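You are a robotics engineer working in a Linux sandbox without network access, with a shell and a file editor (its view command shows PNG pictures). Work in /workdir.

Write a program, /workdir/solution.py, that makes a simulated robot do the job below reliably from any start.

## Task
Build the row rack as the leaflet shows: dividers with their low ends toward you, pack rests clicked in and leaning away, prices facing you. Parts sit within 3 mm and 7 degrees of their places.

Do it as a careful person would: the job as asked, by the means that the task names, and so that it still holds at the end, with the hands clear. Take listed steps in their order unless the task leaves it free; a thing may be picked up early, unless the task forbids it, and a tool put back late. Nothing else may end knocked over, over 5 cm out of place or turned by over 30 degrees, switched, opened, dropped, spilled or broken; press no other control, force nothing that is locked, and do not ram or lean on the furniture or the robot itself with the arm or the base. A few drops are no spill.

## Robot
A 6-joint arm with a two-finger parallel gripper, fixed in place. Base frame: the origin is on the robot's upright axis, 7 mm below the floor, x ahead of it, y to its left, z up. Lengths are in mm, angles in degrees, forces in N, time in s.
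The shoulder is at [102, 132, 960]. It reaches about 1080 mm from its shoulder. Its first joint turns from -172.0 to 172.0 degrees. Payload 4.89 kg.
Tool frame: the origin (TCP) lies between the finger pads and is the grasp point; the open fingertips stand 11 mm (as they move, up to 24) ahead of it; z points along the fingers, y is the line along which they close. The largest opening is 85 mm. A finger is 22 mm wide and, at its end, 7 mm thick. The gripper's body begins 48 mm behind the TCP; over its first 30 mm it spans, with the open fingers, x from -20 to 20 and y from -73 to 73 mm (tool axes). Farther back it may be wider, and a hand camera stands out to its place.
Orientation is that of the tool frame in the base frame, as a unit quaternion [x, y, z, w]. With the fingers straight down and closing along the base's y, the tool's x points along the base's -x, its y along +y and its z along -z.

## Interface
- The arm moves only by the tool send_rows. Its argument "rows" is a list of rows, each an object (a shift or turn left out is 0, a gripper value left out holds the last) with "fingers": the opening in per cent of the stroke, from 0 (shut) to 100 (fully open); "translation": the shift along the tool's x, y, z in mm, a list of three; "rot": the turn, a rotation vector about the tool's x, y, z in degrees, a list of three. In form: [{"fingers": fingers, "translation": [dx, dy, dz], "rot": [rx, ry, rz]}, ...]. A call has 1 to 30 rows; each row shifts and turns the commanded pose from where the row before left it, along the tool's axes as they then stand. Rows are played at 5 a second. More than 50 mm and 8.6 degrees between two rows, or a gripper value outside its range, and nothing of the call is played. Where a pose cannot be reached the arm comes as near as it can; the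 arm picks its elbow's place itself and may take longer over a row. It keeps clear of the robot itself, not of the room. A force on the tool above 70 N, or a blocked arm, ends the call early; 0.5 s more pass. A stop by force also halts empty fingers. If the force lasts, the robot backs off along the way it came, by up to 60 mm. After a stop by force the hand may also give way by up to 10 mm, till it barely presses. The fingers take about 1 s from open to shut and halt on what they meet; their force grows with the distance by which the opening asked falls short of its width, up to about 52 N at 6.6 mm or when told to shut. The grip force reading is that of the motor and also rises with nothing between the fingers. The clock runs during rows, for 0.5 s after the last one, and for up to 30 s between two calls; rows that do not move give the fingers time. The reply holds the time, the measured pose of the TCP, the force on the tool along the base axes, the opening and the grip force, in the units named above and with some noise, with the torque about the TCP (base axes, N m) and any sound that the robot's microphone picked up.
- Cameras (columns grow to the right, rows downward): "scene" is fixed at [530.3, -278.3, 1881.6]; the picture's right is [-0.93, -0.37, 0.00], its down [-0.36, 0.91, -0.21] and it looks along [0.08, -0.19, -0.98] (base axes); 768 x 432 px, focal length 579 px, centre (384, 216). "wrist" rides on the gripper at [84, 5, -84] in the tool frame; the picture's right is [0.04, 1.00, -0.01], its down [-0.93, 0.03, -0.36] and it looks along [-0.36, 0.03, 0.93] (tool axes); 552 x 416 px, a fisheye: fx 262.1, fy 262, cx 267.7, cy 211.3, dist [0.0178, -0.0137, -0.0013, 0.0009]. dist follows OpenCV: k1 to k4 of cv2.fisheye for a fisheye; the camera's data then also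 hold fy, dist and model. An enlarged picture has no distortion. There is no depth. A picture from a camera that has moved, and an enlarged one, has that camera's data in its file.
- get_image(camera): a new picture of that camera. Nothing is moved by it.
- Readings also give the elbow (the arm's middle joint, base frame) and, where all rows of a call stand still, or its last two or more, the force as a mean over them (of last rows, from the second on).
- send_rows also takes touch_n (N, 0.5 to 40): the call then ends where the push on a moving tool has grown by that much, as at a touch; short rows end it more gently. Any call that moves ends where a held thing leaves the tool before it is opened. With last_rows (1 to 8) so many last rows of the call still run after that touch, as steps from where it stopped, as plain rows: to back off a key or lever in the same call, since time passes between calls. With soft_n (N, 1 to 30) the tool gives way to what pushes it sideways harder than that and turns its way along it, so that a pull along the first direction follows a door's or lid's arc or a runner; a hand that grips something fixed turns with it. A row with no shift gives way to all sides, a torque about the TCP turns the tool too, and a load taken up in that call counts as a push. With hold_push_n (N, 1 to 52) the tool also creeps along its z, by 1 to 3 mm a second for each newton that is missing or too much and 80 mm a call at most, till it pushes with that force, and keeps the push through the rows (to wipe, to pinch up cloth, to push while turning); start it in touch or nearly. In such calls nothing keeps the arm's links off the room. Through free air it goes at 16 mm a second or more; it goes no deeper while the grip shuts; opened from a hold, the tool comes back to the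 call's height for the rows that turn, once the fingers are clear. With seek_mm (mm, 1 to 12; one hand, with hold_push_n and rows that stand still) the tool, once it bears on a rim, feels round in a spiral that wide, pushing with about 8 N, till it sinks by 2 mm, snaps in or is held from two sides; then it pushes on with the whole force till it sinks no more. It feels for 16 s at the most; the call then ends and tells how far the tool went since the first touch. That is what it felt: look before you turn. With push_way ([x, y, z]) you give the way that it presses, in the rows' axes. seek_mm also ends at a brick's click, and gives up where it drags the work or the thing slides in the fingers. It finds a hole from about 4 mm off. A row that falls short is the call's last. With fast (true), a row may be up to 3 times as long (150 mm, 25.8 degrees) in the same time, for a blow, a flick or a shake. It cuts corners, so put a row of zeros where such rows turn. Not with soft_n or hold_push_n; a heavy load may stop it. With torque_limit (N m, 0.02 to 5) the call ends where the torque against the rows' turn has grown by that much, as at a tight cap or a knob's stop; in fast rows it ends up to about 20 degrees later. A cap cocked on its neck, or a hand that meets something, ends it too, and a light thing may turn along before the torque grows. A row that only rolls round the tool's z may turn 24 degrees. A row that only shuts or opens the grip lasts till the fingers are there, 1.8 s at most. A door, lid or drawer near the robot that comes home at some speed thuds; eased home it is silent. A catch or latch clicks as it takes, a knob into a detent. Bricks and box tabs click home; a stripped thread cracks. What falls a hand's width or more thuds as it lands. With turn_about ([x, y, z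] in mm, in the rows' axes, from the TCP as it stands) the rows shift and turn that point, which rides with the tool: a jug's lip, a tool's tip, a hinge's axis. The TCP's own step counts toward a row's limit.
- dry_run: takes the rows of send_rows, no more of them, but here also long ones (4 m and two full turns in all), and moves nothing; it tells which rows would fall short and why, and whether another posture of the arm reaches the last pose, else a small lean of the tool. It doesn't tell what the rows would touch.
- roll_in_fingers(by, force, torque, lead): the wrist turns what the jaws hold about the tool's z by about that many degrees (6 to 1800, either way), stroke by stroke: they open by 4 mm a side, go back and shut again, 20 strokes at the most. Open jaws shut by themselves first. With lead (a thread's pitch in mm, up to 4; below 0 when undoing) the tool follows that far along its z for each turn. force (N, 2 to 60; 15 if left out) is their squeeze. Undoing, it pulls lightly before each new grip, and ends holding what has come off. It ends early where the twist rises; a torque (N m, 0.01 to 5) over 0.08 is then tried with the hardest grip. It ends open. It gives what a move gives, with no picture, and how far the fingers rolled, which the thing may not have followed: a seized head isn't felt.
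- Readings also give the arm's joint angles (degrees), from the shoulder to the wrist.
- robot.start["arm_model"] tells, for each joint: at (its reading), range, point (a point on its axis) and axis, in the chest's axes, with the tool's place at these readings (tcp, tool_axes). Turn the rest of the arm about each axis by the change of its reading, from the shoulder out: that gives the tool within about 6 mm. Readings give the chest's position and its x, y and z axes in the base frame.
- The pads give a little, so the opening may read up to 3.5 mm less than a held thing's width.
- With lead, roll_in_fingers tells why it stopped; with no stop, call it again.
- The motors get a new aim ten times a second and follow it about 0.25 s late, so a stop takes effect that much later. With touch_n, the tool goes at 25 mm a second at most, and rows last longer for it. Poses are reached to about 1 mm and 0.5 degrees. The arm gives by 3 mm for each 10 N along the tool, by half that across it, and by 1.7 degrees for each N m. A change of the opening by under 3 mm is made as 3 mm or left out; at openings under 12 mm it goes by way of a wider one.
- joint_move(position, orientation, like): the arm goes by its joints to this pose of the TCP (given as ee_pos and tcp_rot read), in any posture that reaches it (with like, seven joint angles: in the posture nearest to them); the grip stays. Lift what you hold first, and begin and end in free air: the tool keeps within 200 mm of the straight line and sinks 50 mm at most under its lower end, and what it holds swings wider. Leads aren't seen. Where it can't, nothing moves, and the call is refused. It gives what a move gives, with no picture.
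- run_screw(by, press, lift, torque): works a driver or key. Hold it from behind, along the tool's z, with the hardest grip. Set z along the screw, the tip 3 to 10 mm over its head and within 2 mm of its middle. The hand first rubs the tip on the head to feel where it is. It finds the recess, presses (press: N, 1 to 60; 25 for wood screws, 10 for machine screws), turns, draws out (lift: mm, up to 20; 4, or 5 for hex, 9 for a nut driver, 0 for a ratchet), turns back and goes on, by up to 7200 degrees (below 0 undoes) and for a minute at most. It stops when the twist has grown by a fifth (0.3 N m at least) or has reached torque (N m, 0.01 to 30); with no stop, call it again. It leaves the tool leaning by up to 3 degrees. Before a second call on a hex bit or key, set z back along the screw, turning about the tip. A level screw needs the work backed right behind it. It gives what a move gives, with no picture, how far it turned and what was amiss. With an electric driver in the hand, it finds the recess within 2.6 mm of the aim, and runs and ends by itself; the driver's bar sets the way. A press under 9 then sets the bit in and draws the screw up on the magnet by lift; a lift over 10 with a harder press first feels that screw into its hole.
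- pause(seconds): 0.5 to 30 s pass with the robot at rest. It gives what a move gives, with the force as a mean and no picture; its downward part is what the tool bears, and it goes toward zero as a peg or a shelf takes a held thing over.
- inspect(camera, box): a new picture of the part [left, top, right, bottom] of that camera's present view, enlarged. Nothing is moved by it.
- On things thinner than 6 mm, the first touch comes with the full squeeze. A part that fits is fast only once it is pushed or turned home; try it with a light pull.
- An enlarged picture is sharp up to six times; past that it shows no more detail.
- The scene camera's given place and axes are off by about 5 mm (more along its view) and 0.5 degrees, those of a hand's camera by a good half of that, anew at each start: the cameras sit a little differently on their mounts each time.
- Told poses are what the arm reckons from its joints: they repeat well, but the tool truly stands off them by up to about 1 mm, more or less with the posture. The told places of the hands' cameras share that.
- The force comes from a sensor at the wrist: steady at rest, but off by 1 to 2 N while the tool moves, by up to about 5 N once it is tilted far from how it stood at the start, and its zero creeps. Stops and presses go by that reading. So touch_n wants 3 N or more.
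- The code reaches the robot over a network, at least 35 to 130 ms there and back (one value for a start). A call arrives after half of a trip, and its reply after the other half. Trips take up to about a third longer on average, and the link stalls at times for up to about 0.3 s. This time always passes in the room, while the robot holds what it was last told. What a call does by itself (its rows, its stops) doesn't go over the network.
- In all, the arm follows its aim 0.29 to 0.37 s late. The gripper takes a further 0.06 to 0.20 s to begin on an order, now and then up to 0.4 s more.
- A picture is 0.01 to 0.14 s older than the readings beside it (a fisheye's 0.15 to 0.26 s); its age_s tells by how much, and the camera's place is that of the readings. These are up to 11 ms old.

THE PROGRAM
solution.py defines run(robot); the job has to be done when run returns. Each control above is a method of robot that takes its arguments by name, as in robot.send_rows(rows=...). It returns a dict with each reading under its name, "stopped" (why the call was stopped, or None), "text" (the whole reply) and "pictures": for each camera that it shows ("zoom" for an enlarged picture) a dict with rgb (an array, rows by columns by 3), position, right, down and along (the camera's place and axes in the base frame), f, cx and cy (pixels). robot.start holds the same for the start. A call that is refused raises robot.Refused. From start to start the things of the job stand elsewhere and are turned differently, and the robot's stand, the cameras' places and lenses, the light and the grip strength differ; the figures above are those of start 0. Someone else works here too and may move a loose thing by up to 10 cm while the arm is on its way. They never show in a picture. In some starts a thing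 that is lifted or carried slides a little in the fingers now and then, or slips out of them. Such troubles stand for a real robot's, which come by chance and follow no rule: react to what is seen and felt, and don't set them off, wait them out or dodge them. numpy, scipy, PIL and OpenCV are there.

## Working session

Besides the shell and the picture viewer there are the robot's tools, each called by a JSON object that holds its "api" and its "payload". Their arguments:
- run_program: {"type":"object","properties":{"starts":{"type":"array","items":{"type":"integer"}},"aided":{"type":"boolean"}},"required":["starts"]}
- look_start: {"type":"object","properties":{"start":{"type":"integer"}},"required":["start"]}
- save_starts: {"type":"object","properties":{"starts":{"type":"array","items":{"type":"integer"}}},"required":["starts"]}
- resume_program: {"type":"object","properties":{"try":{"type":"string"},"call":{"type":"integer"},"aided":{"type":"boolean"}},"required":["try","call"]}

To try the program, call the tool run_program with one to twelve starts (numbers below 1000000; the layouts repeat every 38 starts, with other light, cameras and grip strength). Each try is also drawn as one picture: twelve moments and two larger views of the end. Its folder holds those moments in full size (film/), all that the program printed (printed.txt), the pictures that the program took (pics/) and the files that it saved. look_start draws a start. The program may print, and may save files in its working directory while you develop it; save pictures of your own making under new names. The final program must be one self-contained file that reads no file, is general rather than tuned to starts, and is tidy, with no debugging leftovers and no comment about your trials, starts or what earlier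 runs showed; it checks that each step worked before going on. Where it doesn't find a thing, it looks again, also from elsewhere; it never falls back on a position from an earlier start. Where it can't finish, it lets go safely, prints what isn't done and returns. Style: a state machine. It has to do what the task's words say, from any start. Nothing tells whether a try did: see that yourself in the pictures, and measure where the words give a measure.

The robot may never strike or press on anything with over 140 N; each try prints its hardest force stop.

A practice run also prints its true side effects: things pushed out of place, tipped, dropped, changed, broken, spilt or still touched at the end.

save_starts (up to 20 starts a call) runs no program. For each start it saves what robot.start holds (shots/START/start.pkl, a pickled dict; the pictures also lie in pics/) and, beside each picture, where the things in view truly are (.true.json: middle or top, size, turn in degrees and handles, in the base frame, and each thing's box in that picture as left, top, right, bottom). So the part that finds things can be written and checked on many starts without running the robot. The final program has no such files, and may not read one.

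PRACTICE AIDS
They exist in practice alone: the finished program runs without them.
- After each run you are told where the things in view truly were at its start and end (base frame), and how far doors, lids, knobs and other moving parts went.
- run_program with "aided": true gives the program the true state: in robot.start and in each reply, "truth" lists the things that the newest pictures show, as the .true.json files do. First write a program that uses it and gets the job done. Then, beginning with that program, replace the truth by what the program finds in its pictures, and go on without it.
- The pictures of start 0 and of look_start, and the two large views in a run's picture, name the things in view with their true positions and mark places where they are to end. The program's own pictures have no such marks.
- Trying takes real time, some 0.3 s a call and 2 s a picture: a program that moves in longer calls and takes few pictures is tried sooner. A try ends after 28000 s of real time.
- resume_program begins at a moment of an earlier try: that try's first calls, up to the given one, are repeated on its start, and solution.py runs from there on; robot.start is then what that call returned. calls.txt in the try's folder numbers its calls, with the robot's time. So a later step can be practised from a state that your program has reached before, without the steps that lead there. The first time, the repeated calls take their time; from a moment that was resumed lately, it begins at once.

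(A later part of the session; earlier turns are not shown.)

```bash
cd /workdir && cat src/80_handle.py
```

```text
# --------------------------------------------------------------------------- taking a part and putting it down

SEATED = 5.5   # a part is in its hole once the hand is this near to where that would have it
PROBES = np.array([(0, 0), (0, -0.9), (0, 0.9), (0.9, 0), (-0.9, 0), (0, 0)])   # aims to try after meeting the rim


def still_there(view, world, part):
    """Whether a picture shows a part where it was measured."""
    others = world.things(part)
    T = refine([view], part.shape, part.T, (1, 1, 1, 1, 1, 1), (2, 1.5, 1), others)
    return support([view], part.shape, T, others) > 0.58 and gap(T, part.T)[0] < 4


def squared_up(held, grip):
    """A part's pose in the tool frame once the closing fingers have centred it and laid it against the pads."""
    off = held @ grip
    return shift(off[0, 3], 0, off[2, 3]) @ turn(Y * rotvec_of(off)[1]) @ inverse(grip)


def take(mover, part, tool, grip):
    """From the hover over a part: goes down to it by feel, grips it and lifts it."""
    arm, out, width = mover.arm, way_out(tool), part.kind.widths[grip]
    reach = (tip_ahead(arm.opening) - tip_ahead(width)) * (tool[:3, 2] @ out)   # the tips sink as they close
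    flat = part.kind.name != "pack rest" and width > 2 * PLATE
    free = arm.force
    if arm.line(shift(*-out * (reach + 3) * flat) @ tool, 4, touch_n=6):
        arm.ease(free)
        arm.nudge(out * (reach - 0.4))
        if (arm.tool[:3, 3] - tool[:3, 3]) @ out > 4:
            raise Trouble("the fingers met something on the way to the part")
    arm.grip(max(width - 12, 0))
    if abs(arm.opening - width) > np.clip(0.17 * width, 1.5, 3.5):
        raise Trouble("the fingers did not close on the part")
    mover.load = Thing(part.shape, squared_up(inverse(arm.tool) @ part.T, part.kind.grips[grip]))
    part.T = None
    if arm.nudge(18 * Z, touch_n=15):
        part.T, mover.load = arm.tool @ mover.load.T, None
        raise Trouble("the part is stuck")


def fit_load(view, mover, guesses, slide, swivel):
    """The best of some guesses at the held part's pose in the hand, made exact within the play that the pads leave."""
    tool, shape, closing = mover.arm.tool, mover.load.shape, np.abs(mover.load.T[1, :3])
    sigma = (*(0.2 + slide * (1 - closing)), *(0.2 + swivel * closing))
    fits = [refine([view], shape, tool @ held, sigma, (2, 1.5, 1, 0.7)) for held in guesses]
    return best_of(Match(support([view], shape, T, slack=0.5), inverse(tool) @ T) for T in fits)


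def measure_load(view, mover, part):
    """Finds the held part's pose in the hand, in a picture from the present pose."""
    tool, load = mover.arm.tool, mover.load
    poses = [tool @ turn(Y * angle) @ load.T for angle in range(-15, 16, 3)]
    hits = search([view], load.shape, part.likeness, poses, disc(24, 1.5) @ tool[:3, [0, 2, 1]].T, 1.5, keep=4)
    return fit_load(view, mover, [load.T, *(inverse(tool) @ T for _, T in hits)], 3, 3)


def show_load(mover, eyes, part):
    """Holds the part's side up to the scene camera and measures how it sits in the fingers."""
    arm, world, eye = mover.arm, mover.world, eyes.scene_camera[:3, 3]
    poses = np.array([world.on_board(x, -230, z) @ turn(Z * yaw) @ frame(X, -Z) @ turn(X * lean) @ shift(z=-30)
                      for x in (-100, 50, 200) for z in (60, 100, 150) for yaw in range(0, 360, 15) for lean in (-50, 50)])
    poses = poses[mover.airy(poses, arm.hand(arm.opening), world.terrain())]
    q, spare = arm.kinematics.solve(poses)
    sight = unit(eye - poses[:, :3, 3])
    links = np.linalg.norm(np.cross(arm.kinematics.spheres(q) - eye, sight[:, None]), axis=2).min(axis=1)
    cost = np.abs(q - arm.joints).max(axis=1) + 60 * ramp(spare, 8, 0) + 0.5 * poses[:, 2, 3]
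    cost += 600 * ramp(np.abs(dot(sight, poses[:, :3, 1])), 0.8, 0.5) + 600 * ramp(links, 140, 60)
    mover.travel(poses[np.argsort(cost)[:6]])
    corners = apply(arm.tool @ mover.load.T, part.shape.corners)
    from_afar = measure_load(eyes.zoom("scene", corners, 25), mover, part)
    if from_afar.score < 0.4:
        raise Trouble("it can't be seen how the part sits in the fingers")
    guesses = [shift(x) @ from_afar.T for x in (0, -1.5, 1.5)]   # the scene camera's own place is not exact
    mover.load.T = fit_load(eyes.zoom("wrist", corners, 25), mover, guesses, 1.5, 0).T


def bring_over(mover, eyes, part, place):
    """Carries the part over a place and checks from there where the hole is and how the part sits in the fingers."""
    arm, load = mover.arm, mover.load
    mover.travel([shift(*place.up * (place.depth + 25)) @ place.T @ inverse(load.T)])
    if place.depth:
        view = eyes.zoom("wrist", apply(place.T, part.shape.corners), 50)
        if not track_host([view], mover, place.host, 12):
            find_hosts(mover, eyes)
            raise Trouble("the place has been moved")
    if part.kind.name == "pack rest":
        held = measure_load(eyes.zoom("wrist", apply(arm.tool @ load.T, part.shape.corners), 15), mover, part)
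        if held.score > SEEN and max(gap(held.T, load.T)) > 3:
            show_load(mover, eyes, part)
            mover.travel([shift(*place.up * (place.depth + 25)) @ place.T @ inverse(load.T)])


def lower(mover, place):
    """Lowers the part onto its place, feeling for the hole if it meets the rim; tells whether it got there."""
    arm, seated = mover.arm, place.T @ inverse(mover.load.T)

    def height():
        return (arm.tool[:3, 3] - seated[:3, 3]) @ place.up

    arm.line(shift(*place.up * (place.depth + 22)) @ seated)
    if not place.depth:
        arm.line(shift(*-6 * place.up) @ seated, 2.5, touch_n=4)
        return height() < 15
    for aside in PROBES @ place.host.T[:3, :2].T:
        if not arm.line(shift(*aside + place.up * (place.depth + 4)) @ seated, 4, settle=0, touch_n=8):
            arm.line(shift(*aside - 6 * place.up) @ seated, 2.5, touch_n=6)
        if abs(height() - place.depth - 0.5) > 2:
            break
    if SEATED < height() < place.depth + 2.5:
        arm.push(-place.up, 9, seek_mm=3)
    return -SEATED < height() < SEATED


def click_in(arm, place, free):
    """Presses a pack rest till it snaps in; tells whether it did, by the sound or else by a light pull."""
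    for newtons in (20, 30, 40, 50):
        if "snap" not in arm.heard:
            arm.push(-place.up, newtons)
    arm.ease(free)
    if "snap" in arm.heard or arm.nudge(5 * place.up, 0.7, touch_n=5):
        return True
    arm.nudge(-7 * place.up, 2, touch_n=6)
    return False


def let_go(mover, part):
    """Opens the fingers and draws them clear of the part."""
    arm = mover.arm
    if mover.load:
        part.T, mover.load = arm.tool @ mover.load.T, None
    arm.grip(arm.opening + CLEARANCE)
    arm.nudge(HOVER * way_out(arm.tool), 10)
    arm.settle_aim()


def set_aside(mover, part):
    """Puts the held part down on a free spot of the table, as it is."""
    arm, world, terrain = mover.arm, mover.world, mover.world.terrain()
    spots = [world.on_board(x, -260, TABLE_TOP)[:3, 3] for x in (100, 0, 200, -100, 300)]
    spots.sort(key=lambda spot: terrain.above(spot + disc(70, 5)).min() < -3)
    mover.travel([pose(arm.aim[:3, :3], spot + 110 * Z) for spot in spots])
    arm.nudge(-110 * Z, 4, touch_n=4)
    let_go(mover, part)
```

```bash
cd /workdir && cat src/90_job.py
```

```text
# --------------------------------------------------------------------------- the job, as a state machine

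MOST_ROUNDS = 3          # of looking for the kit, and of checking the finished rack
MOST_TRIES = 20          # takes and mishaps after which a part is given up
TOLERANCE = (2.6, 5.5)   # how far off its home, in mm and degrees, a part may be seen


class State(enum.Enum):
    SURVEY = enum.auto()     # find the base and the board, calibrate the cameras
    STOCK = enum.auto()      # read the leaflet, find the parts, map what else stands about
    CHOOSE = enum.auto()     # name the next part
    LOCATE = enum.auto()     # measure where it is
    SEARCH = enum.auto()     # look for it if it isn't where it was
    JUDGE = enum.auto()      # tell whether it sits in a home of its
    TAKE = enum.auto()       # plan a hop and lift the part
    PUT = enum.auto()        # set it into its home, or down on its way there
    RETHINK = enum.auto()    # after a failed put: measure the grip anew and choose a place anew
    WITHDRAW = enum.auto()   # where the arm finds no way: rise by feel and draw back
    INSPECT = enum.auto()    # check the whole rack
    FINISH = enum.auto()     # tell what isn't done, empty the hand and draw it back
    DONE = enum.auto()


def sits_in(part, T, home, leeway=1.0):
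    """Whether a part seen at pose T is in a home; it can't truly be lower than the home's floor."""
    off = shift(*-part.shape.middle) @ inverse(home.T) @ T @ shift(*part.shape.middle)
    off[2, 3] = max(off[2, 3], off[2, 3] / 3)
    return np.all(np.divide(gap(np.eye(4), off), TOLERANCE) < leeway)


class Builder:
    """Each state is the method of its name, which gives the next state or raises Trouble."""

    def __init__(self, robot):
        self.arm = Arm(robot)
        self.eyes = Eyes(robot, self.arm)
        self.mover = Mover(self.arm, self.eyes)
        self.world = self.part = self.match = self.grip = self.place = None
        self.views, self.failed_looks, self.inspections = [], 0, 0

    def run(self):
        state = State.SURVEY
        while state is not State.DONE:
            try:
                state = getattr(self, state.name.lower())()
            except Trouble as trouble:
                print(f"{state.name}: {trouble}")
                state = self.after(state, trouble)

    def after(self, state, trouble):
        """The state to go on with after a trouble."""
        if state in (State.SURVEY, State.STOCK):
            self.failed_looks += 1
            return State.SURVEY if self.failed_looks < MOST_ROUNDS else State.FINISH
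        if state in (State.INSPECT, State.FINISH):
            return State(state.value + 1)
        self.part.tries += 1
        if isinstance(trouble, Blocked):   # what was mapped right beside the part may be the part itself
            off = self.part.shape.distance(apply(inverse(self.part.T), self.world.clutter))
            self.world.clutter, self.part.blocked = self.world.clutter[off > 20], self.part.blocked + 1
        if isinstance(trouble, Dropped):
            self.part.T, self.part.last_spot, self.mover.load = None, self.arm.tool[:3, 3], None
            self.part.haunts = [T for T in (self.match.T, self.place.T) if np.hypot(*(T - self.arm.tool)[:2, 3]) < 70]
        return State.WITHDRAW if isinstance(trouble, Stuck) and state is not State.WITHDRAW else self.go_on()

    def go_on(self):
        if self.mover.load:
            return State.RETHINK if self.part.tries < MOST_TRIES else State.FINISH
        return State.CHOOSE

    def survey(self):
        self.mover.park()
        self.world, self.views = survey(self.mover, self.eyes, 25 * self.failed_looks)
        return State.STOCK

    def stock(self):
        world, triples = self.world, overviews(self.mover, self.eyes, 25 * self.failed_looks)
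        views = [*self.views[1:], *(triple[0] for triple in triples), *scene_tiles(self.mover, self.eyes)]
        place_leaflet(world, views)
        world.parts = kit_parts(world, self.arm, read_leaflet(world, views))
        reliefs = [relief(world, *triple) for triple in triples]
        take_stock(views, world, np.vstack(reliefs))
        world.clutter = clutter_in(world, reliefs)
        return State.CHOOSE

    def choose(self):
        left = [part for part in self.world.parts if not part.home and part.tries < MOST_TRIES and part.blocked < 5]
        steps = [part.kind for part in left]
        self.part = min(left, key=lambda part: (part.blocked > 2, steps.index(part.kind), part.blocked > 1), default=None)
        if self.part:
            return State.LOCATE
        return State.INSPECT if self.inspections < MOST_ROUNDS else State.FINISH

    def locate(self):
        part, self.match = self.part, Match()
        if part.T is not None:
            part.last_spot, part.haunts = part.middle, [part.T]
        return State.JUDGE if self.check(part.haunts) > SURE else State.SEARCH

    def check(self, guesses):
        """Looks closely at guessed poses till the part is surely found; gives the best score so far."""
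        for guess in guesses:
            if self.match.score <= SURE:
                self.match = best_of([self.match, look_closely(self.mover, self.eyes, self.part, guess)])
        return self.match.score

    def search(self):
        part, self.part.T, self.part.price_seen = self.part, None, 0.0
        if part.last_spot is not None and self.check(candidates_near(self.mover, self.eyes, part, part.last_spot)) > SEEN:
            return State.JUDGE
        if self.check(candidates_anywhere(self.mover, self.eyes, part)) > SEEN:
            return State.JUDGE
        part.tries += MOST_TRIES // 2
        raise Trouble(f"a {part.kind.name} is nowhere to be seen")

    def judge(self):
        part, world, views = self.part, self.world, self.match.views
        part.T = self.match.T
        world.clutter = unexplained(world, world.clutter)
        if part.kind.name == "fence":
            turn_by_price(views, world, part)
        home = min(part.homes, key=lambda place: gap(place.T, part.T)[0])
        if gap(home.T, part.T)[0] < 15 and track_host(views, self.mover, world.base, 12):
            if sits_in(part, part.T, home) and (part.clicked or part.kind.name != "pack rest"):
                part.home = home
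                return State.CHOOSE
        return State.TAKE

    def take(self):
        part = self.part
        tool, self.grip, self.place = plan_take(self.arm, self.world, part)
        self.arm.bad_poses.append(tool)
        self.mover.travel([shift(*HOVER * way_out(tool)) @ tool], part.kind.widths[self.grip] + CLEARANCE)
        if not still_there(self.eyes.zoom("wrist", part.corners), self.world, part):
            raise Trouble(f"the {part.kind.name} is no longer where it was")
        try:
            take(self.mover, part, tool, self.grip)
        except Trouble:
            if not self.mover.load:
                let_go(self.mover, part)
            raise
        self.arm.bad_poses.pop()
        part.tries, part.clicked = part.tries + 1, False
        return State.PUT

    def put(self):
        arm, mover, part, place = self.arm, self.mover, self.part, self.place
        bring_over(mover, self.eyes, part, place)
        free, arm.heard = arm.force, ""
        if not lower(mover, place):
            arm.nudge(HOVER * place.up, 10)
            arm.settle_aim()
            raise Trouble(f"the {part.kind.name} did not go in")
        clicked = part.kind.name == "pack rest" and place in part.homes and click_in(arm, place, free)
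        arm.ease(free)
        let_go(mover, part)
        part.clicked = clicked and "pop" not in arm.heard
        return State.CHOOSE

    def rethink(self):
        part = self.part
        self.arm.bad_poses.append(self.place.T @ part.kind.grips[self.grip])
        show_load(self.mover, self.eyes, part)
        hop = plan_hop(self.arm, self.world, part, np.where(np.arange(len(part.kind.grips)) == self.grip, 0, np.inf))
        if hop is None:
            set_aside(self.mover, part)
            return State.CHOOSE
        self.place = hop[1]
        return State.PUT

    def withdraw(self):
        self.arm.nudge(50 * Z + 20 * unit(self.arm.kinematics.origin - self.arm.tool[:3, 3]), touch_n=8)
        self.mover.park()
        return self.go_on()

    def inspect(self):
        world, self.inspections = self.world, self.inspections + 1
        views = views_of(self.mover, self.eyes, world.base.corners, 330, 50, 3)
        if not track_host(views, self.mover, world.base, 12):
            find_hosts(self.mover, self.eyes)
        fitted = [part for part in world.parts if part.home]
        for part in fitted:
            match = best_match(views, world, part, [part.T @ turn(X * lean) for lean in (-3, 0, 3)])
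            if match.score < SEEN or not sits_in(part, match.T, part.home, 1.4):
                part.home = None
        return State.FINISH if all(part.home for part in fitted) else State.CHOOSE

    def finish(self):
        parts = self.world.parts if self.world else []
        missing = [part.kind.name for part in parts if not part.home] if parts else ["any part"]
        print("Not fitted: " + ", ".join(missing) if missing else "The rack is built.")
        if self.mover.load:
            set_aside(self.mover, self.part)
        self.mover.park()
        return State.DONE


def run(robot):
    Builder(robot).run()
```

```bash
cd /workdir && cat src/65_find.py src/66_clutter.py src/67_track.py
```

```text
# --------------------------------------------------------------------------- finding the leaflet and the parts

SEEN, SURE = 0.5, 0.68   # shares of its edges that show where a part may be, and where it surely is
BASELINE = 35.0          # between pictures that are compared for heights
COARSE, FINE = (5, 4, 3, 2, 1.5, 1), (2, 2, 1.5, 1)

Match = collections.namedtuple("Match", "score T views", defaults=(0.0, None, ()))


def scene_tiles(mover, eyes):
    """Sharp pictures of the whole table from the scene camera, with the arm out of the way."""
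    mover.park()
    return [eyes.zoom("scene", apply(mover.world.board.T, block(x, y, 540, 320, [TABLE_TOP])))
            for x in (-200, 340) for y in (-250, 70)]


def triple_of(mover, eyes, spot):
    """Three wide wrist pictures round a spot, from the present pose and from a little aside in two ways."""
    here, triple = mover.arm.aim, [eyes.zoom("wrist", spot + disc(300, 100))]
    for aside in BASELINE * mover.world.board.T[:3, :2].T:
        goals = np.array([shift(*aside) @ here, shift(*-aside) @ here])
        mover.travel(goals[np.argsort(-mover.kinematics.solve(goals)[1])])
        triple.append(eyes.zoom("wrist", spot + disc(300, 100)))
    return triple


def overviews(mover, eyes, yaw):
    """Triples of pictures that together show the whole table."""
    world, triples = mover.world, []
    for x, y in ((-150, -240), (-240, 0), (20, 20), (260, 40), (470, 0), (440, -220), (170, -240)):
        spot = world.on_board(x, y, MAT_TOP)[:3, 3]
        mover.look_at(spot, 330, like=from_above(world, spot, 330, yaw))
        triples.append(triple_of(mover, eyes, spot))
    return triples


def place_leaflet(world, views):
    """Finds the leaflet: the stretch of paper that leans somewhere behind the board."""
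    stand, along = world.on_board(*LEAFLET_FOOT) @ turn(X * LEAFLET_SLOPE), np.arange(-500, 500, 2)
    strip = apply(stand, grid(along, range(25, 45, 4), [0]))
    paper = np.cumsum(resemblance(views, paperiness, strip).reshape(len(along), -1).mean(axis=1) - 0.45)
    right = np.argmax(paper - np.minimum.accumulate(paper))
    left, right = along[np.argmin(paper[:right + 1])], along[right]
    size, T = (right - left) / LEAFLET_SIZE[0], stand @ shift((left + right) / 2)
    if not 0.75 < size < 1.3:
        raise Trouble("the leaflet is not to be seen")
    cameras = [view.camera for view in views]
    x = fit(views, leaflet_shape(LEAFLET_SIZE[0], size), lambda v: (T @ twist(v) @ np.diag([*[1 + v[6]] * 3, 1]), cameras),
            (10, 10, 10, 0.3, 0.3, 0.3, 0.03), (20, 16, 12, 9, 6, 4, 3), white=True)
    world.leaflet = Thing(leaflet_shape(LEAFLET_SIZE[0], size * (1 + x[6])), T @ twist(x))


def read_leaflet(world, views):
    """The colours of the fences that the leaflet draws, from left to right."""
    sheet, colours = world.leaflet, []
    to_paper = -34 * sheet.T[:3, 1]
    for spots in DRAWN_FENCES:
        patches = [apply(sheet.T, sheet.shape.scale * (grid(range(-11, 12), range(-8, 9), [0]) + at)) for at in spots]
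        tones = [chroma(view.colours(patch)).mean() - chroma(view.colours(patch + to_paper)).mean()
                 for view in views for patch in patches if view.shows(np.vstack([patch, patch + to_paper])).all()]
        colours.append(complex(np.median(np.real(tones or 0)), np.median(np.imag(tones or 0))))
    if min(map(abs, colours)) < 0.03 or min(abs(np.angle(a / b)) for a, b in itertools.combinations(colours, 2)) < 0.5:
        raise Trouble("the colours on the leaflet can't be told apart")
    return colours


def best_of(matches):
    return max(matches, key=lambda match: match.score, default=Match())


def best_match(views, world, part, guesses):
    """How well the pictures bear out the best of some guesses at a part's pose, and that pose made exact."""
    shape, others = part.shape, world.things(part)
    inner = 0.8 * shape.points[::4] + 0.2 * shape.points.mean(axis=0)

    def match(T, reaches):
        near = clearest(views, apply(T, shape.middle), 7)
        T = refine(near, shape, T, (5, 5, 5, 8, 8, 8), reaches, others)
        overlaps = any(other.shape.distance(apply(inverse(other.T) @ T, inner)).clip(0).mean() < 4
                       for other in others if other in world.parts)
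        coloured = ramp(resemblance(near, part.likeness, apply(T, inner), others).mean(), 0, 0.35)
        if part.kind.name != "fence":   # in the shade, grey takes on the colour of what is near
            coloured = max(coloured, 0.88)
        return Match(support(near, shape, T, others) * coloured * (not overlaps), T, near)

    best = best_of(match(T, reaches) for T in guesses for reaches in (COARSE, FINE))
    for _ in range(2):
        if 0.3 < best.score < 0.88:   # the fit may have caught an edge next to the right one
            steps = np.vstack([np.eye(3), -np.eye(3)]) * 2.5
            best = best_of([best, *(match(best.T @ shift(*step), FINE) for step in steps)])
    return best


def standing_guesses(views, world, part, spots, yaws):
    """The likeliest upright poses of a plate round about some spots of the board."""
    poses = [world.on_board(0, 0, MAT_TOP + 1.5) @ turn(Z * yaw) for yaw in yaws]
    offsets = world.scale * spots @ world.board.T[:3, :3].T
    return [T for _, T in search(views, part.shape, part.likeness, poses, offsets, 2, world.things(part), 4)]


def likely_spots(views, world, part, points, count):
    """The middles of those clusters of raised points that are coloured most like a part."""
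    points = points[np.unique(np.round(points / 4), axis=0, return_index=True)[1]]
    weights, spots = 0.05 + resemblance(views, part.likeness, points, world.things(part)), []
    near = KDTree(points).query_ball_point(points, part.shape.radius)
    while len(spots) < count and weights.any():
        cluster = max(near, key=lambda members: weights[members].sum())
        spots.append(np.average(points[cluster], axis=0, weights=weights[cluster]))
        weights[cluster] = 0
    return spots


def lying_guesses(views, world, part, spots, rises):
    """The likeliest poses of a part that lies about some spots, on the ground there or raised off it."""
    offsets = (world.ground(spots) + np.outer(rises, Z)[:, None]).reshape(-1, 3)
    lying = [turn(Z * yaw) @ T for yaw in range(0, 360, 8) for T in part.kind.lying]
    hits = [hit for some in np.array_split(offsets, len(offsets) // 12000 + 1)
            for hit in search(views, part.shape, part.likeness, lying, some, 3, world.things(part), 8)]
    return [T for _, T in sorted(hits, key=lambda hit: -hit[0])[:8]]


def turn_by_price(views, world, part):
    """Settles which way round a fence stands: its price label is white, its other face is coloured."""
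    label = apply(part.T, world.scale * grid(range(-30, 31, 4), [0], range(20, 33, 3)))
    for view in views:
        shown, facing = view.shows(label, world.things(part)), unit(part.middle - view.eye) @ part.T[:3, 1]
        plain = ramp(np.abs(chroma(view.colours(label[shown] - np.sign(facing) * PLATE / 2 * part.T[:3, 1]))), 0.17, 0.3)
        part.price_seen += np.sign(facing) * ramp(abs(facing), 0.15, 0.35) * np.sum(1 - 2 * plain) / len(label)
    if part.price_seen < 0:
        part.T, part.price_seen = part.T @ turn(Z * 180), -part.price_seen
    if part.price_seen < 0.7:
        raise Trouble("it can't be seen which face of the fence has the price")


def take_stock(views, world, raised):
    """Looks for each part where such parts are laid out; those that aren't seen there keep no pose."""
    def adopt(part, guesses):
        match = best_match(views, world, part, guesses)
        part.T = match.T if match.score > SEEN else None

    rests, dividers, fences = (list(same) for _, same in itertools.groupby(world.parts, lambda part: part.kind))
    for part, at in zip(dividers, DIVIDER_HOLDERS):
        adopt(part, [world.on_board(*at, HOLDER_FLOOR) @ turn(Z * yaw) @ turn(X * lean)
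                     for yaw in (-90, 90) for lean in (-4, 0, 4)])
    for part in fences:
        adopt(part, standing_guesses(views, world, part, grid(range(-170, 171, 2), range(-190, -100, 2), [0]),
                                     range(-24, 25, 3)))
    spots = likely_spots(views, world, rests[0], unexplained(world, raised), 6)
    found = [best_match(views, world, rests[0], lying_guesses(clearest(views, spot, 5), world, rests[0],
                                                              spot + disc(30, 3), (-4, 0, 4, 9, 14))) for spot in spots]
    for part in rests:
        adopt(part, [match.T for match in found if match.score > SEEN])


def neighbours(points, among, radius):
    return KDTree(among).query_ball_point(points, radius, return_length=True)


def relief(world, first, *others):
    """Points over the table, at the heights at which a picture's detail agrees with pictures from a little apart."""
    def blur(image, sigma):
        return cv2.GaussianBlur(image, (0, 0), sigma)

    heights = world.on_board(0, 0, TABLE_TOP)[2, 3] + np.arange(-12, 180, 3)
    detail, *beside = (blur(view.tone, 1.0) - blur(view.tone, 3.0) for view in (first, *others))
    square, size = np.float32(first.centre + block(0, 0, 100, 100, [0])[:, :2]), tuple(first.size.tolist())
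    best, least, rival, below = np.full((4, *size[::-1]), np.inf, np.float32)
    recent = collections.deque()
    for height in heights:
        cost = 0
        for view, image in zip(others, beside):
            warp = cv2.getPerspectiveTransform(np.float32(view.project(onto_level(first, square, height))), square)
            cost += cv2.transform(np.square(cv2.warpPerspective(image, warp, size) - detail), np.ones((1, 3)))
        cost = blur(cost, 2)
        recent.append(cost)
        if len(recent) > 6:   # the best height's rival is the best of those that are six steps or more off it
            below = np.minimum(below, recent.popleft())
        rival = np.where(cost < least, below, np.where(height - best > 17, np.minimum(rival, cost), rival))
        best[cost < least], least = height, np.minimum(least, cost)
    sure = (least < 0.4 * blur(dot(detail, detail), 2)) & (rival > 2.2 * least + 0.008)
    slope = cv2.morphologyEx(blur(first.tone, 1.0), cv2.MORPH_GRADIENT, np.ones((3, 3))).sum(axis=2)
    sure &= slope > 0.7 * cv2.dilate(slope, np.ones((17, 17)))   # only the edge itself that made the match
    points = onto_level(first, np.argwhere(sure)[:, ::-1], best[sure, None])
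    return points[first.shows(points) & (neighbours(points, points, 7) > 9)]


def unexplained(world, points):
    """The points that stand proud of all known things."""
    return points[Terrain(world.board.T, TABLE_TOP * world.scale, world.things()).above(points, BODY_LEVEL) > 7]


def clutter_in(world, reliefs):
    """Points on unknown things: those that adjoin a spot on which two reliefs agree."""
    reliefs = [unexplained(world, points) for points in reliefs]
    points = np.vstack(reliefs)
    real = sum(neighbours(points, some, 9) > 2 for some in reliefs) > 1
    for _ in range(3):
        real = neighbours(points, points[real], 18) > 0
    return points[real]


# --------------------------------------------------------------------------- keeping track of things

def views_of(mover, eyes, points, distance, margin, count, **wishes):
    """Wrist pictures of some points from several sides."""
    views = []
    for _ in range(count):
        mover.look_at((points.min(axis=0) + points.max(axis=0)) / 2, distance, views, **wishes)
        views.append(eyes.zoom("wrist", points, margin))
    return views


def track_host(views, mover, host, radius):
    """Updates the pose of the base or the board, and of what is fitted; tells whether it was seen within a radius."""
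    world, white = mover.world, host is mover.world.base
    others = world.things(host) + ([Thing(mover.load.shape, mover.arm.tool @ mover.load.T)] if mover.load else [])
    turned = [host.T @ turn(Z * yaw) for yaw in 1.5 * np.arange(-(radius // 6), radius // 6 + 1)]
    guesses = search(views, host.shape, anything, turned, disc(radius, 2.5), 2.5, others, 2, 180)
    fits = [refine(views, host.shape, T, (3, 3, 0.05, 0.02, 0.02, 1), (3, 2, 1.5, 1, 0.7), others, white)
            for T in (host.T, *(T for _, T in guesses))]
    scores = [support(views, host.shape, T, others, white) for T in fits]
    if max(scores) < 0.45:
        return False
    host.T = fits[np.argmax(scores)]
    for part in world.parts:
        part.T = part.home.T if part.home else part.T
    return True


def find_hosts(mover, eyes):
    """Finds the board and the base anew after one of them has been moved."""
    world = mover.world
    views = views_of(mover, eyes, world.base.corners, 360, 120, 3)
    if not (track_host(views, mover, world.board, 120) and track_host(views, mover, world.base, 120)):
        raise Trouble("the base is no longer to be seen")


def nearby_guesses(views, world, part, T):
    """The likeliest poses of a part near one, or near its look-alike that is turned over."""
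    middle, guesses = apply(T, part.shape.middle), [T]
    offsets = np.vstack([disc(16, 2) + Z * rise for rise in (-6, -3, 0, 3, 6)])
    for start in (T, T @ part.kind.turned_over):
        poses = [shift(*middle) @ turn(rotvec) @ shift(*-middle) @ start
                 for rotvec in grid((-8, 0, 8), (-8, 0, 8), range(-12, 13, 4))]
        guesses += [T for _, T in search(views, part.shape, part.likeness, poses, offsets, 2, world.things(part), 3)]
    return guesses


def look_closely(mover, eyes, part, guess):
    """Matches a part to pictures from near by, about where it is guessed to be."""
    facing = None if part.kind.name == "pack rest" else guess[:3, 1]
    views = views_of(mover, eyes, apply(guess, part.shape.corners), 200, 35, 3, facing=facing, but=part)
    return best_match(views, mover.world, part, nearby_guesses(views, mover.world, part, guess))


def tumbled_guesses(views, world, part, spot):
    """The likeliest poses of a part that stands or leans near a spot, in any way."""
    poses = [pose(rotation) @ shift(*-part.shape.middle) for rotation in Rotation.random(3000, 1).as_matrix()]
    poses += [turn(Z * yaw) @ shift(*-part.shape.middle) for yaw in range(0, 360, 8)]
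    spots = np.vstack([spot + disc(30, 5) + Z * rise for rise in range(-24, 9, 8)])
    return [T for _, T in search(clearest(views, spot, 3), part.shape, part.likeness, poses, spots, 5,
                                 world.things(part), 12, 36)]


def candidates(world, part, triples, area):
    """The likeliest poses of a lost part in wide pictures of an area."""
    views, chosen = [triple[0] for triple in triples], []
    raised = unexplained(world, np.vstack([relief(world, *triple) for triple in triples]))
    guesses = [[T] for T in lying_guesses(views, world, part, area, [0])]
    guesses += [tumbled_guesses(views, world, part, spot) for spot in likely_spots(views, world, part, raised, 3)]
    for match in sorted((best_match(views, world, part, some) for some in guesses), key=lambda match: -match.score):
        if match.score > 0.7 * SEEN and all(max(gap(match.T, T)) > 10 for T in chosen):
            chosen.append(match.T)
    return chosen[:3]


def candidates_near(mover, eyes, part, spot):
    spot, triples = mover.world.ground(spot[None])[0], []
    for _ in range(3):
        mover.look_at(spot, 300, [triple[0] for triple in triples])
        triples.append(triple_of(mover, eyes, spot))
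    return candidates(mover.world, part, triples, spot + disc(170, 3))


def candidates_anywhere(mover, eyes, part):
    table = apply(mover.world.board.T, grid(*(np.arange(low, high, 3) for low, high in zip(*TABLE)), [0]))
    return candidates(mover.world, part, overviews(mover, eyes, 5 * part.tries), table)
```

```bash
cd /workdir && cat dev/hook.py dev/drop.py dev/lib.py dev/mk.sh dev/s.sh dev/rep.py dev/v.py; ls dev; ls runs | tail -20; df -h . | tail -1
```

```text
import pickle,time,builtins,traceback
np.set_printoptions(suppress=True,precision=2,linewidth=170)
PICS=open('pics.bin','wb');LOG=[];TAG=[''];B=[None];NOW=[0];TRACE=open('trace.txt','w');SNAP=[];T0=time.time()
def note(*a): builtins.print('%6.1f'%NOW[0],*a,file=TRACE,flush=True)
def print(*a): note('!!',*a);builtins.print(*a)
def six(D): return np.r_[D[:3,3],rotvec_of(D)].round(1)
def brd(T): return six(inverse(B[0].mover.world.board.T)@T)
_vi=View.__init__
def _logged(self,picture,mount,tint,arm):
    _vi(self,picture,mount,tint,arm);self.index=len(LOG)
    p=dict(picture);png=cv2.imencode('.png',np.asarray(picture['rgb']))[1];p['rgb']=(PICS.tell(),len(png));PICS.write(png.tobytes());PICS.flush();m=B[0].mover;w=m.world
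    LOG.append(dict(tag=TAG[0],picture=p,tool=arm.tool,opening=arm.opening,joints=arm.joints,load=m.load and m.load.T,
        world=w and (w.base.T,w.board.T,[q.T for q in w.parts],w.clutter,[q.homes.index(q.home) if q.home else None for q in w.parts]),part=w.parts.index(B[0].part) if w and B[0].part in w.parts else None))
View.__init__=_logged
def wrap(name,after):
    f=globals()[name]
    def g(*a,**k):
        pre=after(*a,**k);next(pre)
        r=f(*a,**k)
        try: pre.send(r)
        except StopIteration: pass
        return r
    globals()[name]=g
def _w(name): return lambda f: wrap(name,f)
@_w('best_match')
def _(views,world,part,guesses):
    s,T,_=yield
    if TAG[0]!='stock' or 1: note('  match %.2f'%s,[v.index for v in views][:4],None if T is None else brd(T),'vs guess',None if T is None else six(inverse(guesses[0])@T))
@_w('turn_by_price')
def _(v,w,p):
    r=yield
    note('  price %.1f'%p.price_seen)
@_w('read_leaflet')
def _(*a):
    r=yield
    B[0].colours=r;note('  hues',np.angle(r,deg=True))
LAST=[0]
@_w('support')
def _(*a,**k):
    r=yield
    LAST.append(r)
@_w('track_host')
def _(views,mover,host,radius):
    T=host.T;r=yield
    note('  host',r,[v.index for v in views],np.array(LAST[-3:]),six(inverse(T)@host.T))
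@_w('still_there')
def _(view,*a):
    r=yield
    note('  still',r,view.index,'%.2f'%LAST[-1])
@_w('fit_load')
def _(view,mover,*a):
    s,T,_=yield
    note('  load %.2f'%s,view.index,'in tool',np.r_[T[:3,3]-mover.load.T[:3,3],rotvec_of(T@inverse(mover.load.T))].round(1))
@_w('plan_take')
def _(arm,world,part):
    t=time.time();tool,g,pl=yield
    note('  plan grip',g,'w %.0f cost %.0f tilt %.0f ->'%(part.kind.widths[g],part.kind.costs[g],angle_between(tool[:3,2],-Z)),'home' if pl in part.homes else 'stop',pl.local[:3,3].round(),'tilt %.0f'%angle_between((pl.T@part.kind.grips[g])[:3,2],-Z),'%.1fs'%(time.time()-t))
@_w('lower')
def _(mover,place):
    REF[0]=place.T@inverse(mover.load.T);r=yield
    note('  lower',r,six(inverse(place.T)@mover.arm.tool@mover.load.T))
@_w('take')
def _(mover,part,tool,grip):
    REF[0]=tool;r=yield
    note('  took',six(mover.load.T@part.kind.grips[grip]))
@_w('click_in')
def _(*a):
    r=yield
    note('  click',r)
REF=[None];CALLS=[0]
class Spy:
    def __init__(s,r): s.r=r;s.start=r.start;s.Refused=r.Refused
    def __getattr__(s,n):
        def f(**k):
            if n=='send_rows': k=tamper(k)
            r=getattr(s.r,n)(**k);NOW[0]=r.get('t',NOW[0]);CALLS[0]+=1
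            if n=='send_rows' and (REF[0] is not None or r.get('stopped') or r.get('heard')):
                d=(np.array(r['ee_pos'])-REF[0][:3,3])@B[0].world.board.T[:3,:3] if REF[0] is not None else ''
                note('     #%d'%CALLS[0],len(k['rows']),{a:b for a,b in k.items() if a not in('rows','push_way')} or '',np.round(d,1) if len(d) else '','F',np.round(r.get('mean force',r['force']),1),'o',r['opening'],(r.get('stopped') or '')[:42],r.get('heard') or '')
            if n=='dry_run' and 'fall short' in r['text']: note('     dry',r['text'][:200].replace('\n',' '))
            return r
        return f
def tamper(k): return k
_travel=Mover.travel
def _t(self,*a,**k): REF[0]=None;return _travel(self,*a,**k)
Mover.travel=_t
for _s in State:
    _n=_s.name.lower()
    if hasattr(Builder,_n):
        def _m(self,f=getattr(Builder,_n),n=_n):
            TAG[0]=n;note(n.upper(),self.world.parts.index(self.part) if self.part else '','real %.0f'%(time.time()-T0));r=f(self)
            if n=='judge' and self.place and self.part.T is not None and gap(self.place.T,self.part.T)[0]<30: note('  off place',six(inverse(self.place.T)@self.part.T))
            return r
        setattr(Builder,_n,_m)
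def run(robot):
    b=B[0]=Builder(Spy(robot))
    try: b.run()
    except Exception: note(traceback.format_exc());raise
    finally:
        w=b.mover.world;out=dict(log=LOG,start=robot.start,mounts=b.eyes.mounts,tints=b.eyes.tints,colours=getattr(b,'colours',None))
        if w: out.update(base=w.base.T,board=w.board.T,scale=w.scale,clutter=w.clutter,leaflet=(w.leaflet.T,w.leaflet.shape.scale))
        import resource;note('peak MB',resource.getrusage(0).ru_maxrss//1024,'cpu',time.process_time())
        pickle.dump(out,open('log.pkl','wb'))

RNG=[None];DROPPED=set()
_follow=Arm.follow
def _f(self,poses,opening=None,settle=2,**o):
    b=B[0]
    if RNG[0] is None: RNG[0]=np.random.default_rng(int(np.sum(b.eyes.lenses['scene']['rgb'])))
    if TAG[0]=='put' and settle==3 and b.mover.load and id(b.part) not in DROPPED:
        DROPPED.add(id(b.part))
        if RNG[0].random()<(0.25 if b.part.kind.name=='pack rest' else 0.3):
            n=RNG[0].integers(1,len(poses)+1);_follow(self,poses[:n],None,0);self.grip(self.opening+10);note('DROP at',brd(self.tool@b.mover.load.T),n,len(poses));self.send([STILL]*3)
            raise Dropped('dropped on purpose')
    return _follow(self,poses,opening,settle,**o)
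Arm.follow=_f
import pickle,json,os,sys,glob,time
sys.path.insert(0,'/workdir')
for _f in sorted(glob.glob('/workdir/src/*.py')): exec(compile(open(_f).read(),_f,'exec'))
exec(open('/workdir/dev/layouts.py').read().split('\n',1)[1])
from mont import mont
np.set_printoptions(suppress=True,precision=2,linewidth=170)
class FakeRobot:
    def __init__(s,st): s.start=st
def start_of(s): return pickle.load(open(f'/workdir/shots/{s}/start.pkl','rb'))
def draw(view,things,others=(),gain=.8,text=''):
    im=np.ascontiguousarray((255*(view.rgb[:,:,::-1]/255)**gain).astype('u1'))
    for k,t in enumerate(things):
        if t.T is None: continue
        for p in outline_in(view,t.shape,t.T,[o for o in others if o is not t])[2]:
            cv2.circle(im,tuple((p*16).round().astype(int)),14,[(0,0,255),(0,255,0),(255,0,255),(255,255,0)][k%4],-1,cv2.LINE_AA,4)
    cv2.putText(im,text,(3,18),0,.65,(0,0,0),4);cv2.putText(im,text,(3,18),0,.65,(0,255,255),1)
    return im
def load(run,fresh=False):
    d=glob.glob(f'/workdir/runs/{run}*')[0];s=int(d.split('start')[1]);L=pickle.load(open(d+'/log.pkl','rb'))
    st=L.get('start') or start_of(s);arm=Arm(FakeRobot(st));eyes=Eyes(arm.robot,arm)
    if not fresh and 'mounts' in L:
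        for k in eyes.mounts: eyes.mounts[k][:]=L['mounts'][k]
    def view(i):
        e=L['log'][i];p=dict(e['picture']);p['rgb']=cv2.imdecode(np.fromfile(d+'/pics.bin','u1',p['rgb'][1],offset=p['rgb'][0]) if isinstance(p['rgb'],tuple) else p['rgb'],1)
        arm.tool,arm.opening,arm.joints=e['tool'],e['opening'],e['joints'];arm.aim=arm.tool
        v=eyes.view('scene' if np.linalg.norm(p['position']-e['tool'][:3,3])>200 else 'wrist',p);v.tag=e['tag'];v.index=i;return v
    L['view']=view;L['tagged']=lambda *t:[view(i) for i,e in enumerate(L['log']) if e['tag'] in t];L['eyes']=eyes;L['arm']=arm;L['s']=s
    if 'tints' in L and not fresh:
        for k in eyes.tints: eyes.tints[k][:]=L['tints'][k]
    elif 'base' in L and not fresh:
        white=apply(L['base'],grid(range(-140, 141, 7), range(-35, 51, 7), [0]))
        for tint in eyes.tints.values():
            rgb=np.vstack([v.colours(white[v.shows(white)]) for v in L['tagged']('survey')[1:] if v.tint is tint]);rgb = rgb[rgb.max(axis=1) <= max(245, np.percentile(rgb.max(axis=1), 30))]
            tint*=np.median(rgb/rgb.mean(axis=1,keepdims=True).clip(1),axis=0)
    return L
exec(open('/workdir/dev/truth.py').read())
def world_at(L,i):
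    """world as it was when picture i was taken"""
    e=L['log'][i];w=World(e['world'][0],L['scale']);w.board.T=e['world'][1];w.leaflet=Thing(leaflet_shape(420,L['leaflet'][1]),L['leaflet'][0]);w.clutter=L['clutter']
    w.parts=kit_parts(w,L['arm'],L['colours'])
    for p,T in zip(w.parts,e['world'][2]): p.T=T
    if len(e['world'])>3:
        w.clutter=e['world'][3]
        for p,h in zip(w.parts,e['world'][4]): p.home=None if h is None else p.homes[h]
    return w,(w.parts[e['part']] if e['part'] is not None else None)
def six(D): return np.r_[D[:3,3],rotvec_of(D)].round(1)
cd /workdir; cat src/*.py dev/hook.py "$@" > solution.py; python -c "import ast;ast.parse(open('solution.py').read())"
# summary of a run's traces
for d in /workdir/runs/$1*; do echo "== ${d##*/} $(grep -c 'took' $d/trace.txt) takes $(grep 'peak MB' $d/trace.txt)"; grep -E '!!|DROP|Error|dry' $d/trace.txt | cut -c1-130 | awk '{k=$0; sub(/^ *[0-9.]+/,"",k); if(k!=p) print; p=k}' | head -${2:-14}; done
def rep(f,a,b):
    import glob
    f=glob.glob(f'/workdir/src/{f}*')[0] if f[0].isdigit() else f
    s=open(f).read();assert s.count(a)==1,(s.count(a),a);open(f,'w').write(s.replace(a,b))
exec(open('/workdir/dev/lib.py').read())
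# v.py run "indices" cols [o] : logged pictures, with the part's pose as known at the next picture
L=load(sys.argv[1]);ims=[];idx=list(eval(sys.argv[2]));sc=float(sys.argv[5]) if len(sys.argv)>5 else .7
for i in idx:
    v=L['view'](i);th=[]
    if len(sys.argv)>4 and sys.argv[4]=='o':
        w,p=world_at(L,i);e=L['log'][i];th=[Thing(p.shape,e['tool']@e['load']) if e['load'] is not None else p]
    ims.append(cv2.resize(draw(v,th,text=f'{i} {v.tag}'),None,fx=sc*552/v.size[0],fy=sc*552/v.size[0],interpolation=cv2.INTER_AREA))
mont(ims,'/tmp/m.png',int(sys.argv[3]))
arm_old.py
cal4.pkl
collect.py
drop.py
ex2_lib.py
ex3.py
ex3_lib.py
ex4.py
ex5.py
ex6.py
ex7.py
ex_base.py
fit1.py
fit2.py
fit3.py
geom_old.py
hook.py
layouts.py
leaf.py
lib.py
mk.sh
ortho.py
reach.py
reach2.py
reachdata.py
rep.py
s.sh
shapefit.py
t_base.py
t_blob.py
t_board.py
t_cal.py
t_col.py
t_crop.py
t_dims.py
t_fail.py
t_fing.py
t_hue.py
t_inspect.py
t_leaf.py
t_load.py
t_mem.py
t_off.py
t_plan.py
t_plan.sh
t_relief.py
t_rest.py
t_show.py
t_speck.py
t_stock.py
t_survey.py
tops.py
truth.py
v.py
why.py
029_start38017
029_start38019
029_start38020
029_start38022
029_start38023
029_start38025
030_start38026
030_start38027
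030_start38028
030_start38029
030_start38030
030_start38031
030_start38032
030_start38033
030_start38034
030_start38035
030_start38036
030_start38037
031_start38010
031_start38032
/dev/vda        252G  7.4G   74G  10% /
```

```bash
cd /workdir && cat dev/t_plan.py dev/why.py; ls runs | cut -c1-3 | uniq -c | tail -8; nproc; free -g | head -2; for r in 028 029; do sh dev/s.sh $r 5; done 2>&1 | cut -c1-110
```

```text
exec(open('/workdir/dev/lib.py').read())
for s in eval(sys.argv[1]):
    if s==24: continue
    arm=Arm(FakeRobot(start_of(s)));TB,k,t=layout(s);TB=TB@shift(z=-1);w=World(TB,k);w.clutter=np.zeros((0,3))
    w.leaflet.T=w.on_board(0,0,-500);w.parts=kit_parts(w,arm,[1,1j,-1]);TP=true_parts(s)
    for n in ('rest','divider','fence'):
        for p,T in zip([p for p in w.parts if p.kind.name.endswith(n)],[T for m,T in TP if m==n]): p.T=T
    line='%d %s'%(s,apply(inverse(TB),arm.kinematics.origin)[:2].round())
    for p in w.parts:
        if p.T is None: continue
        txt=' '+p.kind.name[0]
        try:
            for hops in range(1,6):
                tool,g,pl=plan_take(arm,w,p);lean=gap(tool,p.T@p.kind.grips[g])[1];c=grip_costs(arm,w.terrain(p),p.kind,p.T,True)[g];c2=grip_costs(arm,w.terrain(p),p.kind,pl.T,True)[g]
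                txt+='>%.0f/%.0f/%.0f'%(c,p.kind.costs[g],c2)+('L%.0f'%lean if lean>1 else '');p.T=pl.T
                if pl in p.homes: p.home=pl;break
        except Trouble as e: txt+=' FAIL';p.T=None;hops=9
        if hops>1: line+=txt
    print(line,flush=True)
exec(open('/workdir/dev/lib.py').read())
# why.py run first-index ... : close looks, the terrain round the part, and how many grips survive
ims=[]
for a in sys.argv[1:]:
    run,i=a.split(':');i=int(i);L=load(run);arm=L['arm'];w,p=world_at(L,i);vs=[L['view'](j) for j in range(i,i+3)]
    k=w.parts.index(p);w=world_at(L,i+3)[0] if i+3<len(L['log']) else w;p=w.parts[k];t=w.terrain(p)
    print(a,p.kind.name,six(inverse(w.board.T)@p.T),'robot',apply(inverse(w.board.T),arm.kinematics.origin).round())
    for name,ter in (('all',t),('no clutter',Terrain(w.board.T,TABLE_TOP*w.scale,w.things(p))),('no parts',Terrain(w.board.T,TABLE_TOP*w.scale,w.things(p)[:3],w.clutter)),('bare',Terrain(w.board.T,TABLE_TOP*w.scale,[]))):
        print('  ',name,[int(np.isfinite(grip_costs(arm,ter,p.kind,p.T,True,l)).sum()) for l in LEANS])
    try: print('  ',plan_take(arm,w,p)[1:])
    except Trouble as e: print('  ',e)
    ims+=[cv2.resize(draw(v,[p],gain=.7,text=a),(420,420)) for v in vs]
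    h=w.terrain().levels[0];c=t.cells(apply(t.into,p.middle));h=np.pad(h,105,mode='edge')[c[0]:c[0]+210,c[1]:c[1]+210]
    ims.append(cv2.resize(cv2.applyColorMap(np.clip((h.T[::-1]+30)*2,0,255).astype('u1'),cv2.COLORMAP_TURBO),(420,420),interpolation=0))
mont(ims,'/tmp/m.png',4)
      8 022
      8 023
      2 024
      2 025
     12 028
     12 029
     12 030
      2 031
2
               total        used        free      shared  buff/cache   available
Mem:               3           0           3           0           0           3
== 028_start38002 18 takes 
 220.3 !! PUT: the pack rest did not go in
 507.2 !! PUT: the part slipped out of the fingers
1127.1 !! The rack is built.
== 028_start38008 0 takes 
== 028_start38009 15 takes 
 493.4 !! PUT: the pack rest did not go in
 668.7 !! PUT: there is no clear way for the arm
 714.3 !! PUT: the arm fell short of its aim
 762.2 !! PUT: the divider did not go in
 816.2 !! RETHINK: the part slipped out of the fingers
== 028_start38010 0 takes 
== 028_start38011 0 takes 
== 028_start38012 15 takes 
 628.6 !! TAKE: the fingers did not close on the part
 936.7 !! The rack is built.
== 028_start38013 0 takes 
   4.2 !! SURVEY: the arm fell short of its aim
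   6.1 !! Not fitted: any part
   7.1 !! FINISH: the arm fell short of its aim
== 028_start38014 17 takes 
 950.7 !! The rack is built.
== 028_start38015 17 takes 
 173.8 !! PUT: the pack rest did not go in
 402.1 !! TAKE: there is no way to take the pack rest home
1632.9 !! PUT: the divider did not go in
1839.8 !! TAKE: there is no way to take the divider home
2196.2 !! TAKE: there is no way to take the fence home
== 028_start38018 15 takes 
 821.2 !! The rack is built.
== 028_start38019 0 takes 
== 028_start38021 17 takes 
 313.7 !! PUT: the part slipped out of the fingers
 482.3 !! TAKE: the pack rest is no longer where it was
 625.3 !! PUT: the part slipped out of the fingers
 704.4 !! TAKE: the fingers did not close on the part
1220.7 !! The rack is built.
== 029_start38008 14 takes  815.1 peak MB 271 cpu 110.391700417
 804.8 !! The rack is built.
== 029_start38010 16 takes  878.3 peak MB 271 cpu 115.143563529
 870.6 !! The rack is built.
== 029_start38011 17 takes 1062.1 peak MB 330 cpu 311.708192064
 484.4 !! PUT: the part slipped out of the fingers
1052.3 !! The rack is built.
== 029_start38013 13 takes  800.7 peak MB 250 cpu 101.346613299
   0.0      dry would fall short: row 17 (row 17: the arm would meet the robot's body; short by 26.0 mm and 3.
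 790.6 !! The rack is built.
== 029_start38015 15 takes  841.4 peak MB 257 cpu 119.187904103
 831.8 !! The rack is built.
== 029_start38016 12 takes  964.9 peak MB 276 cpu 197.319226064
 174.8 !! PUT: the part slipped out of the fingers
 443.4 !! TAKE: there is no way to take the pack rest home
 870.6 !! PUT: the fence did not go in
 912.4 !! TAKE: there is no way to take the pack rest home
 952.5 !! Not fitted: pack rest
== 029_start38017 16 takes  944.1 peak MB 263 cpu 118.498206008
 934.2 !! The rack is built.
== 029_start38019 14 takes  894.4 peak MB 259 cpu 103.419723621
 599.1 !! PUT: the divider did not go in
 883.8 !! The rack is built.
== 029_start38020 5 takes  369.5 peak MB 282 cpu 158.769597111
 127.2 !! PUT: the part slipped out of the fingers
 369.5 !! SEARCH: there is no clear way for the arm
 369.5 !! LOCATE: there is no clear way for the arm
 369.5 !! INSPECT: there is no clear way for the arm
 369.5 !! Not fitted: pack rest, pack rest, divider, divider, divider, divider, fence, fence, fence
== 029_start38022 16 takes  862.5 peak MB 266 cpu 116.95389667
 851.8 !! The rack is built.
== 029_start38023 15 takes  895.6 peak MB 259 cpu 131.151088728
 350.2 !! TAKE: there is no way to take the pack rest home
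 884.4 !! The rack is built.
== 029_start38025 14 takes  796.8 peak MB 262 cpu 107.121096796
 787.0 !! The rack is built.
```

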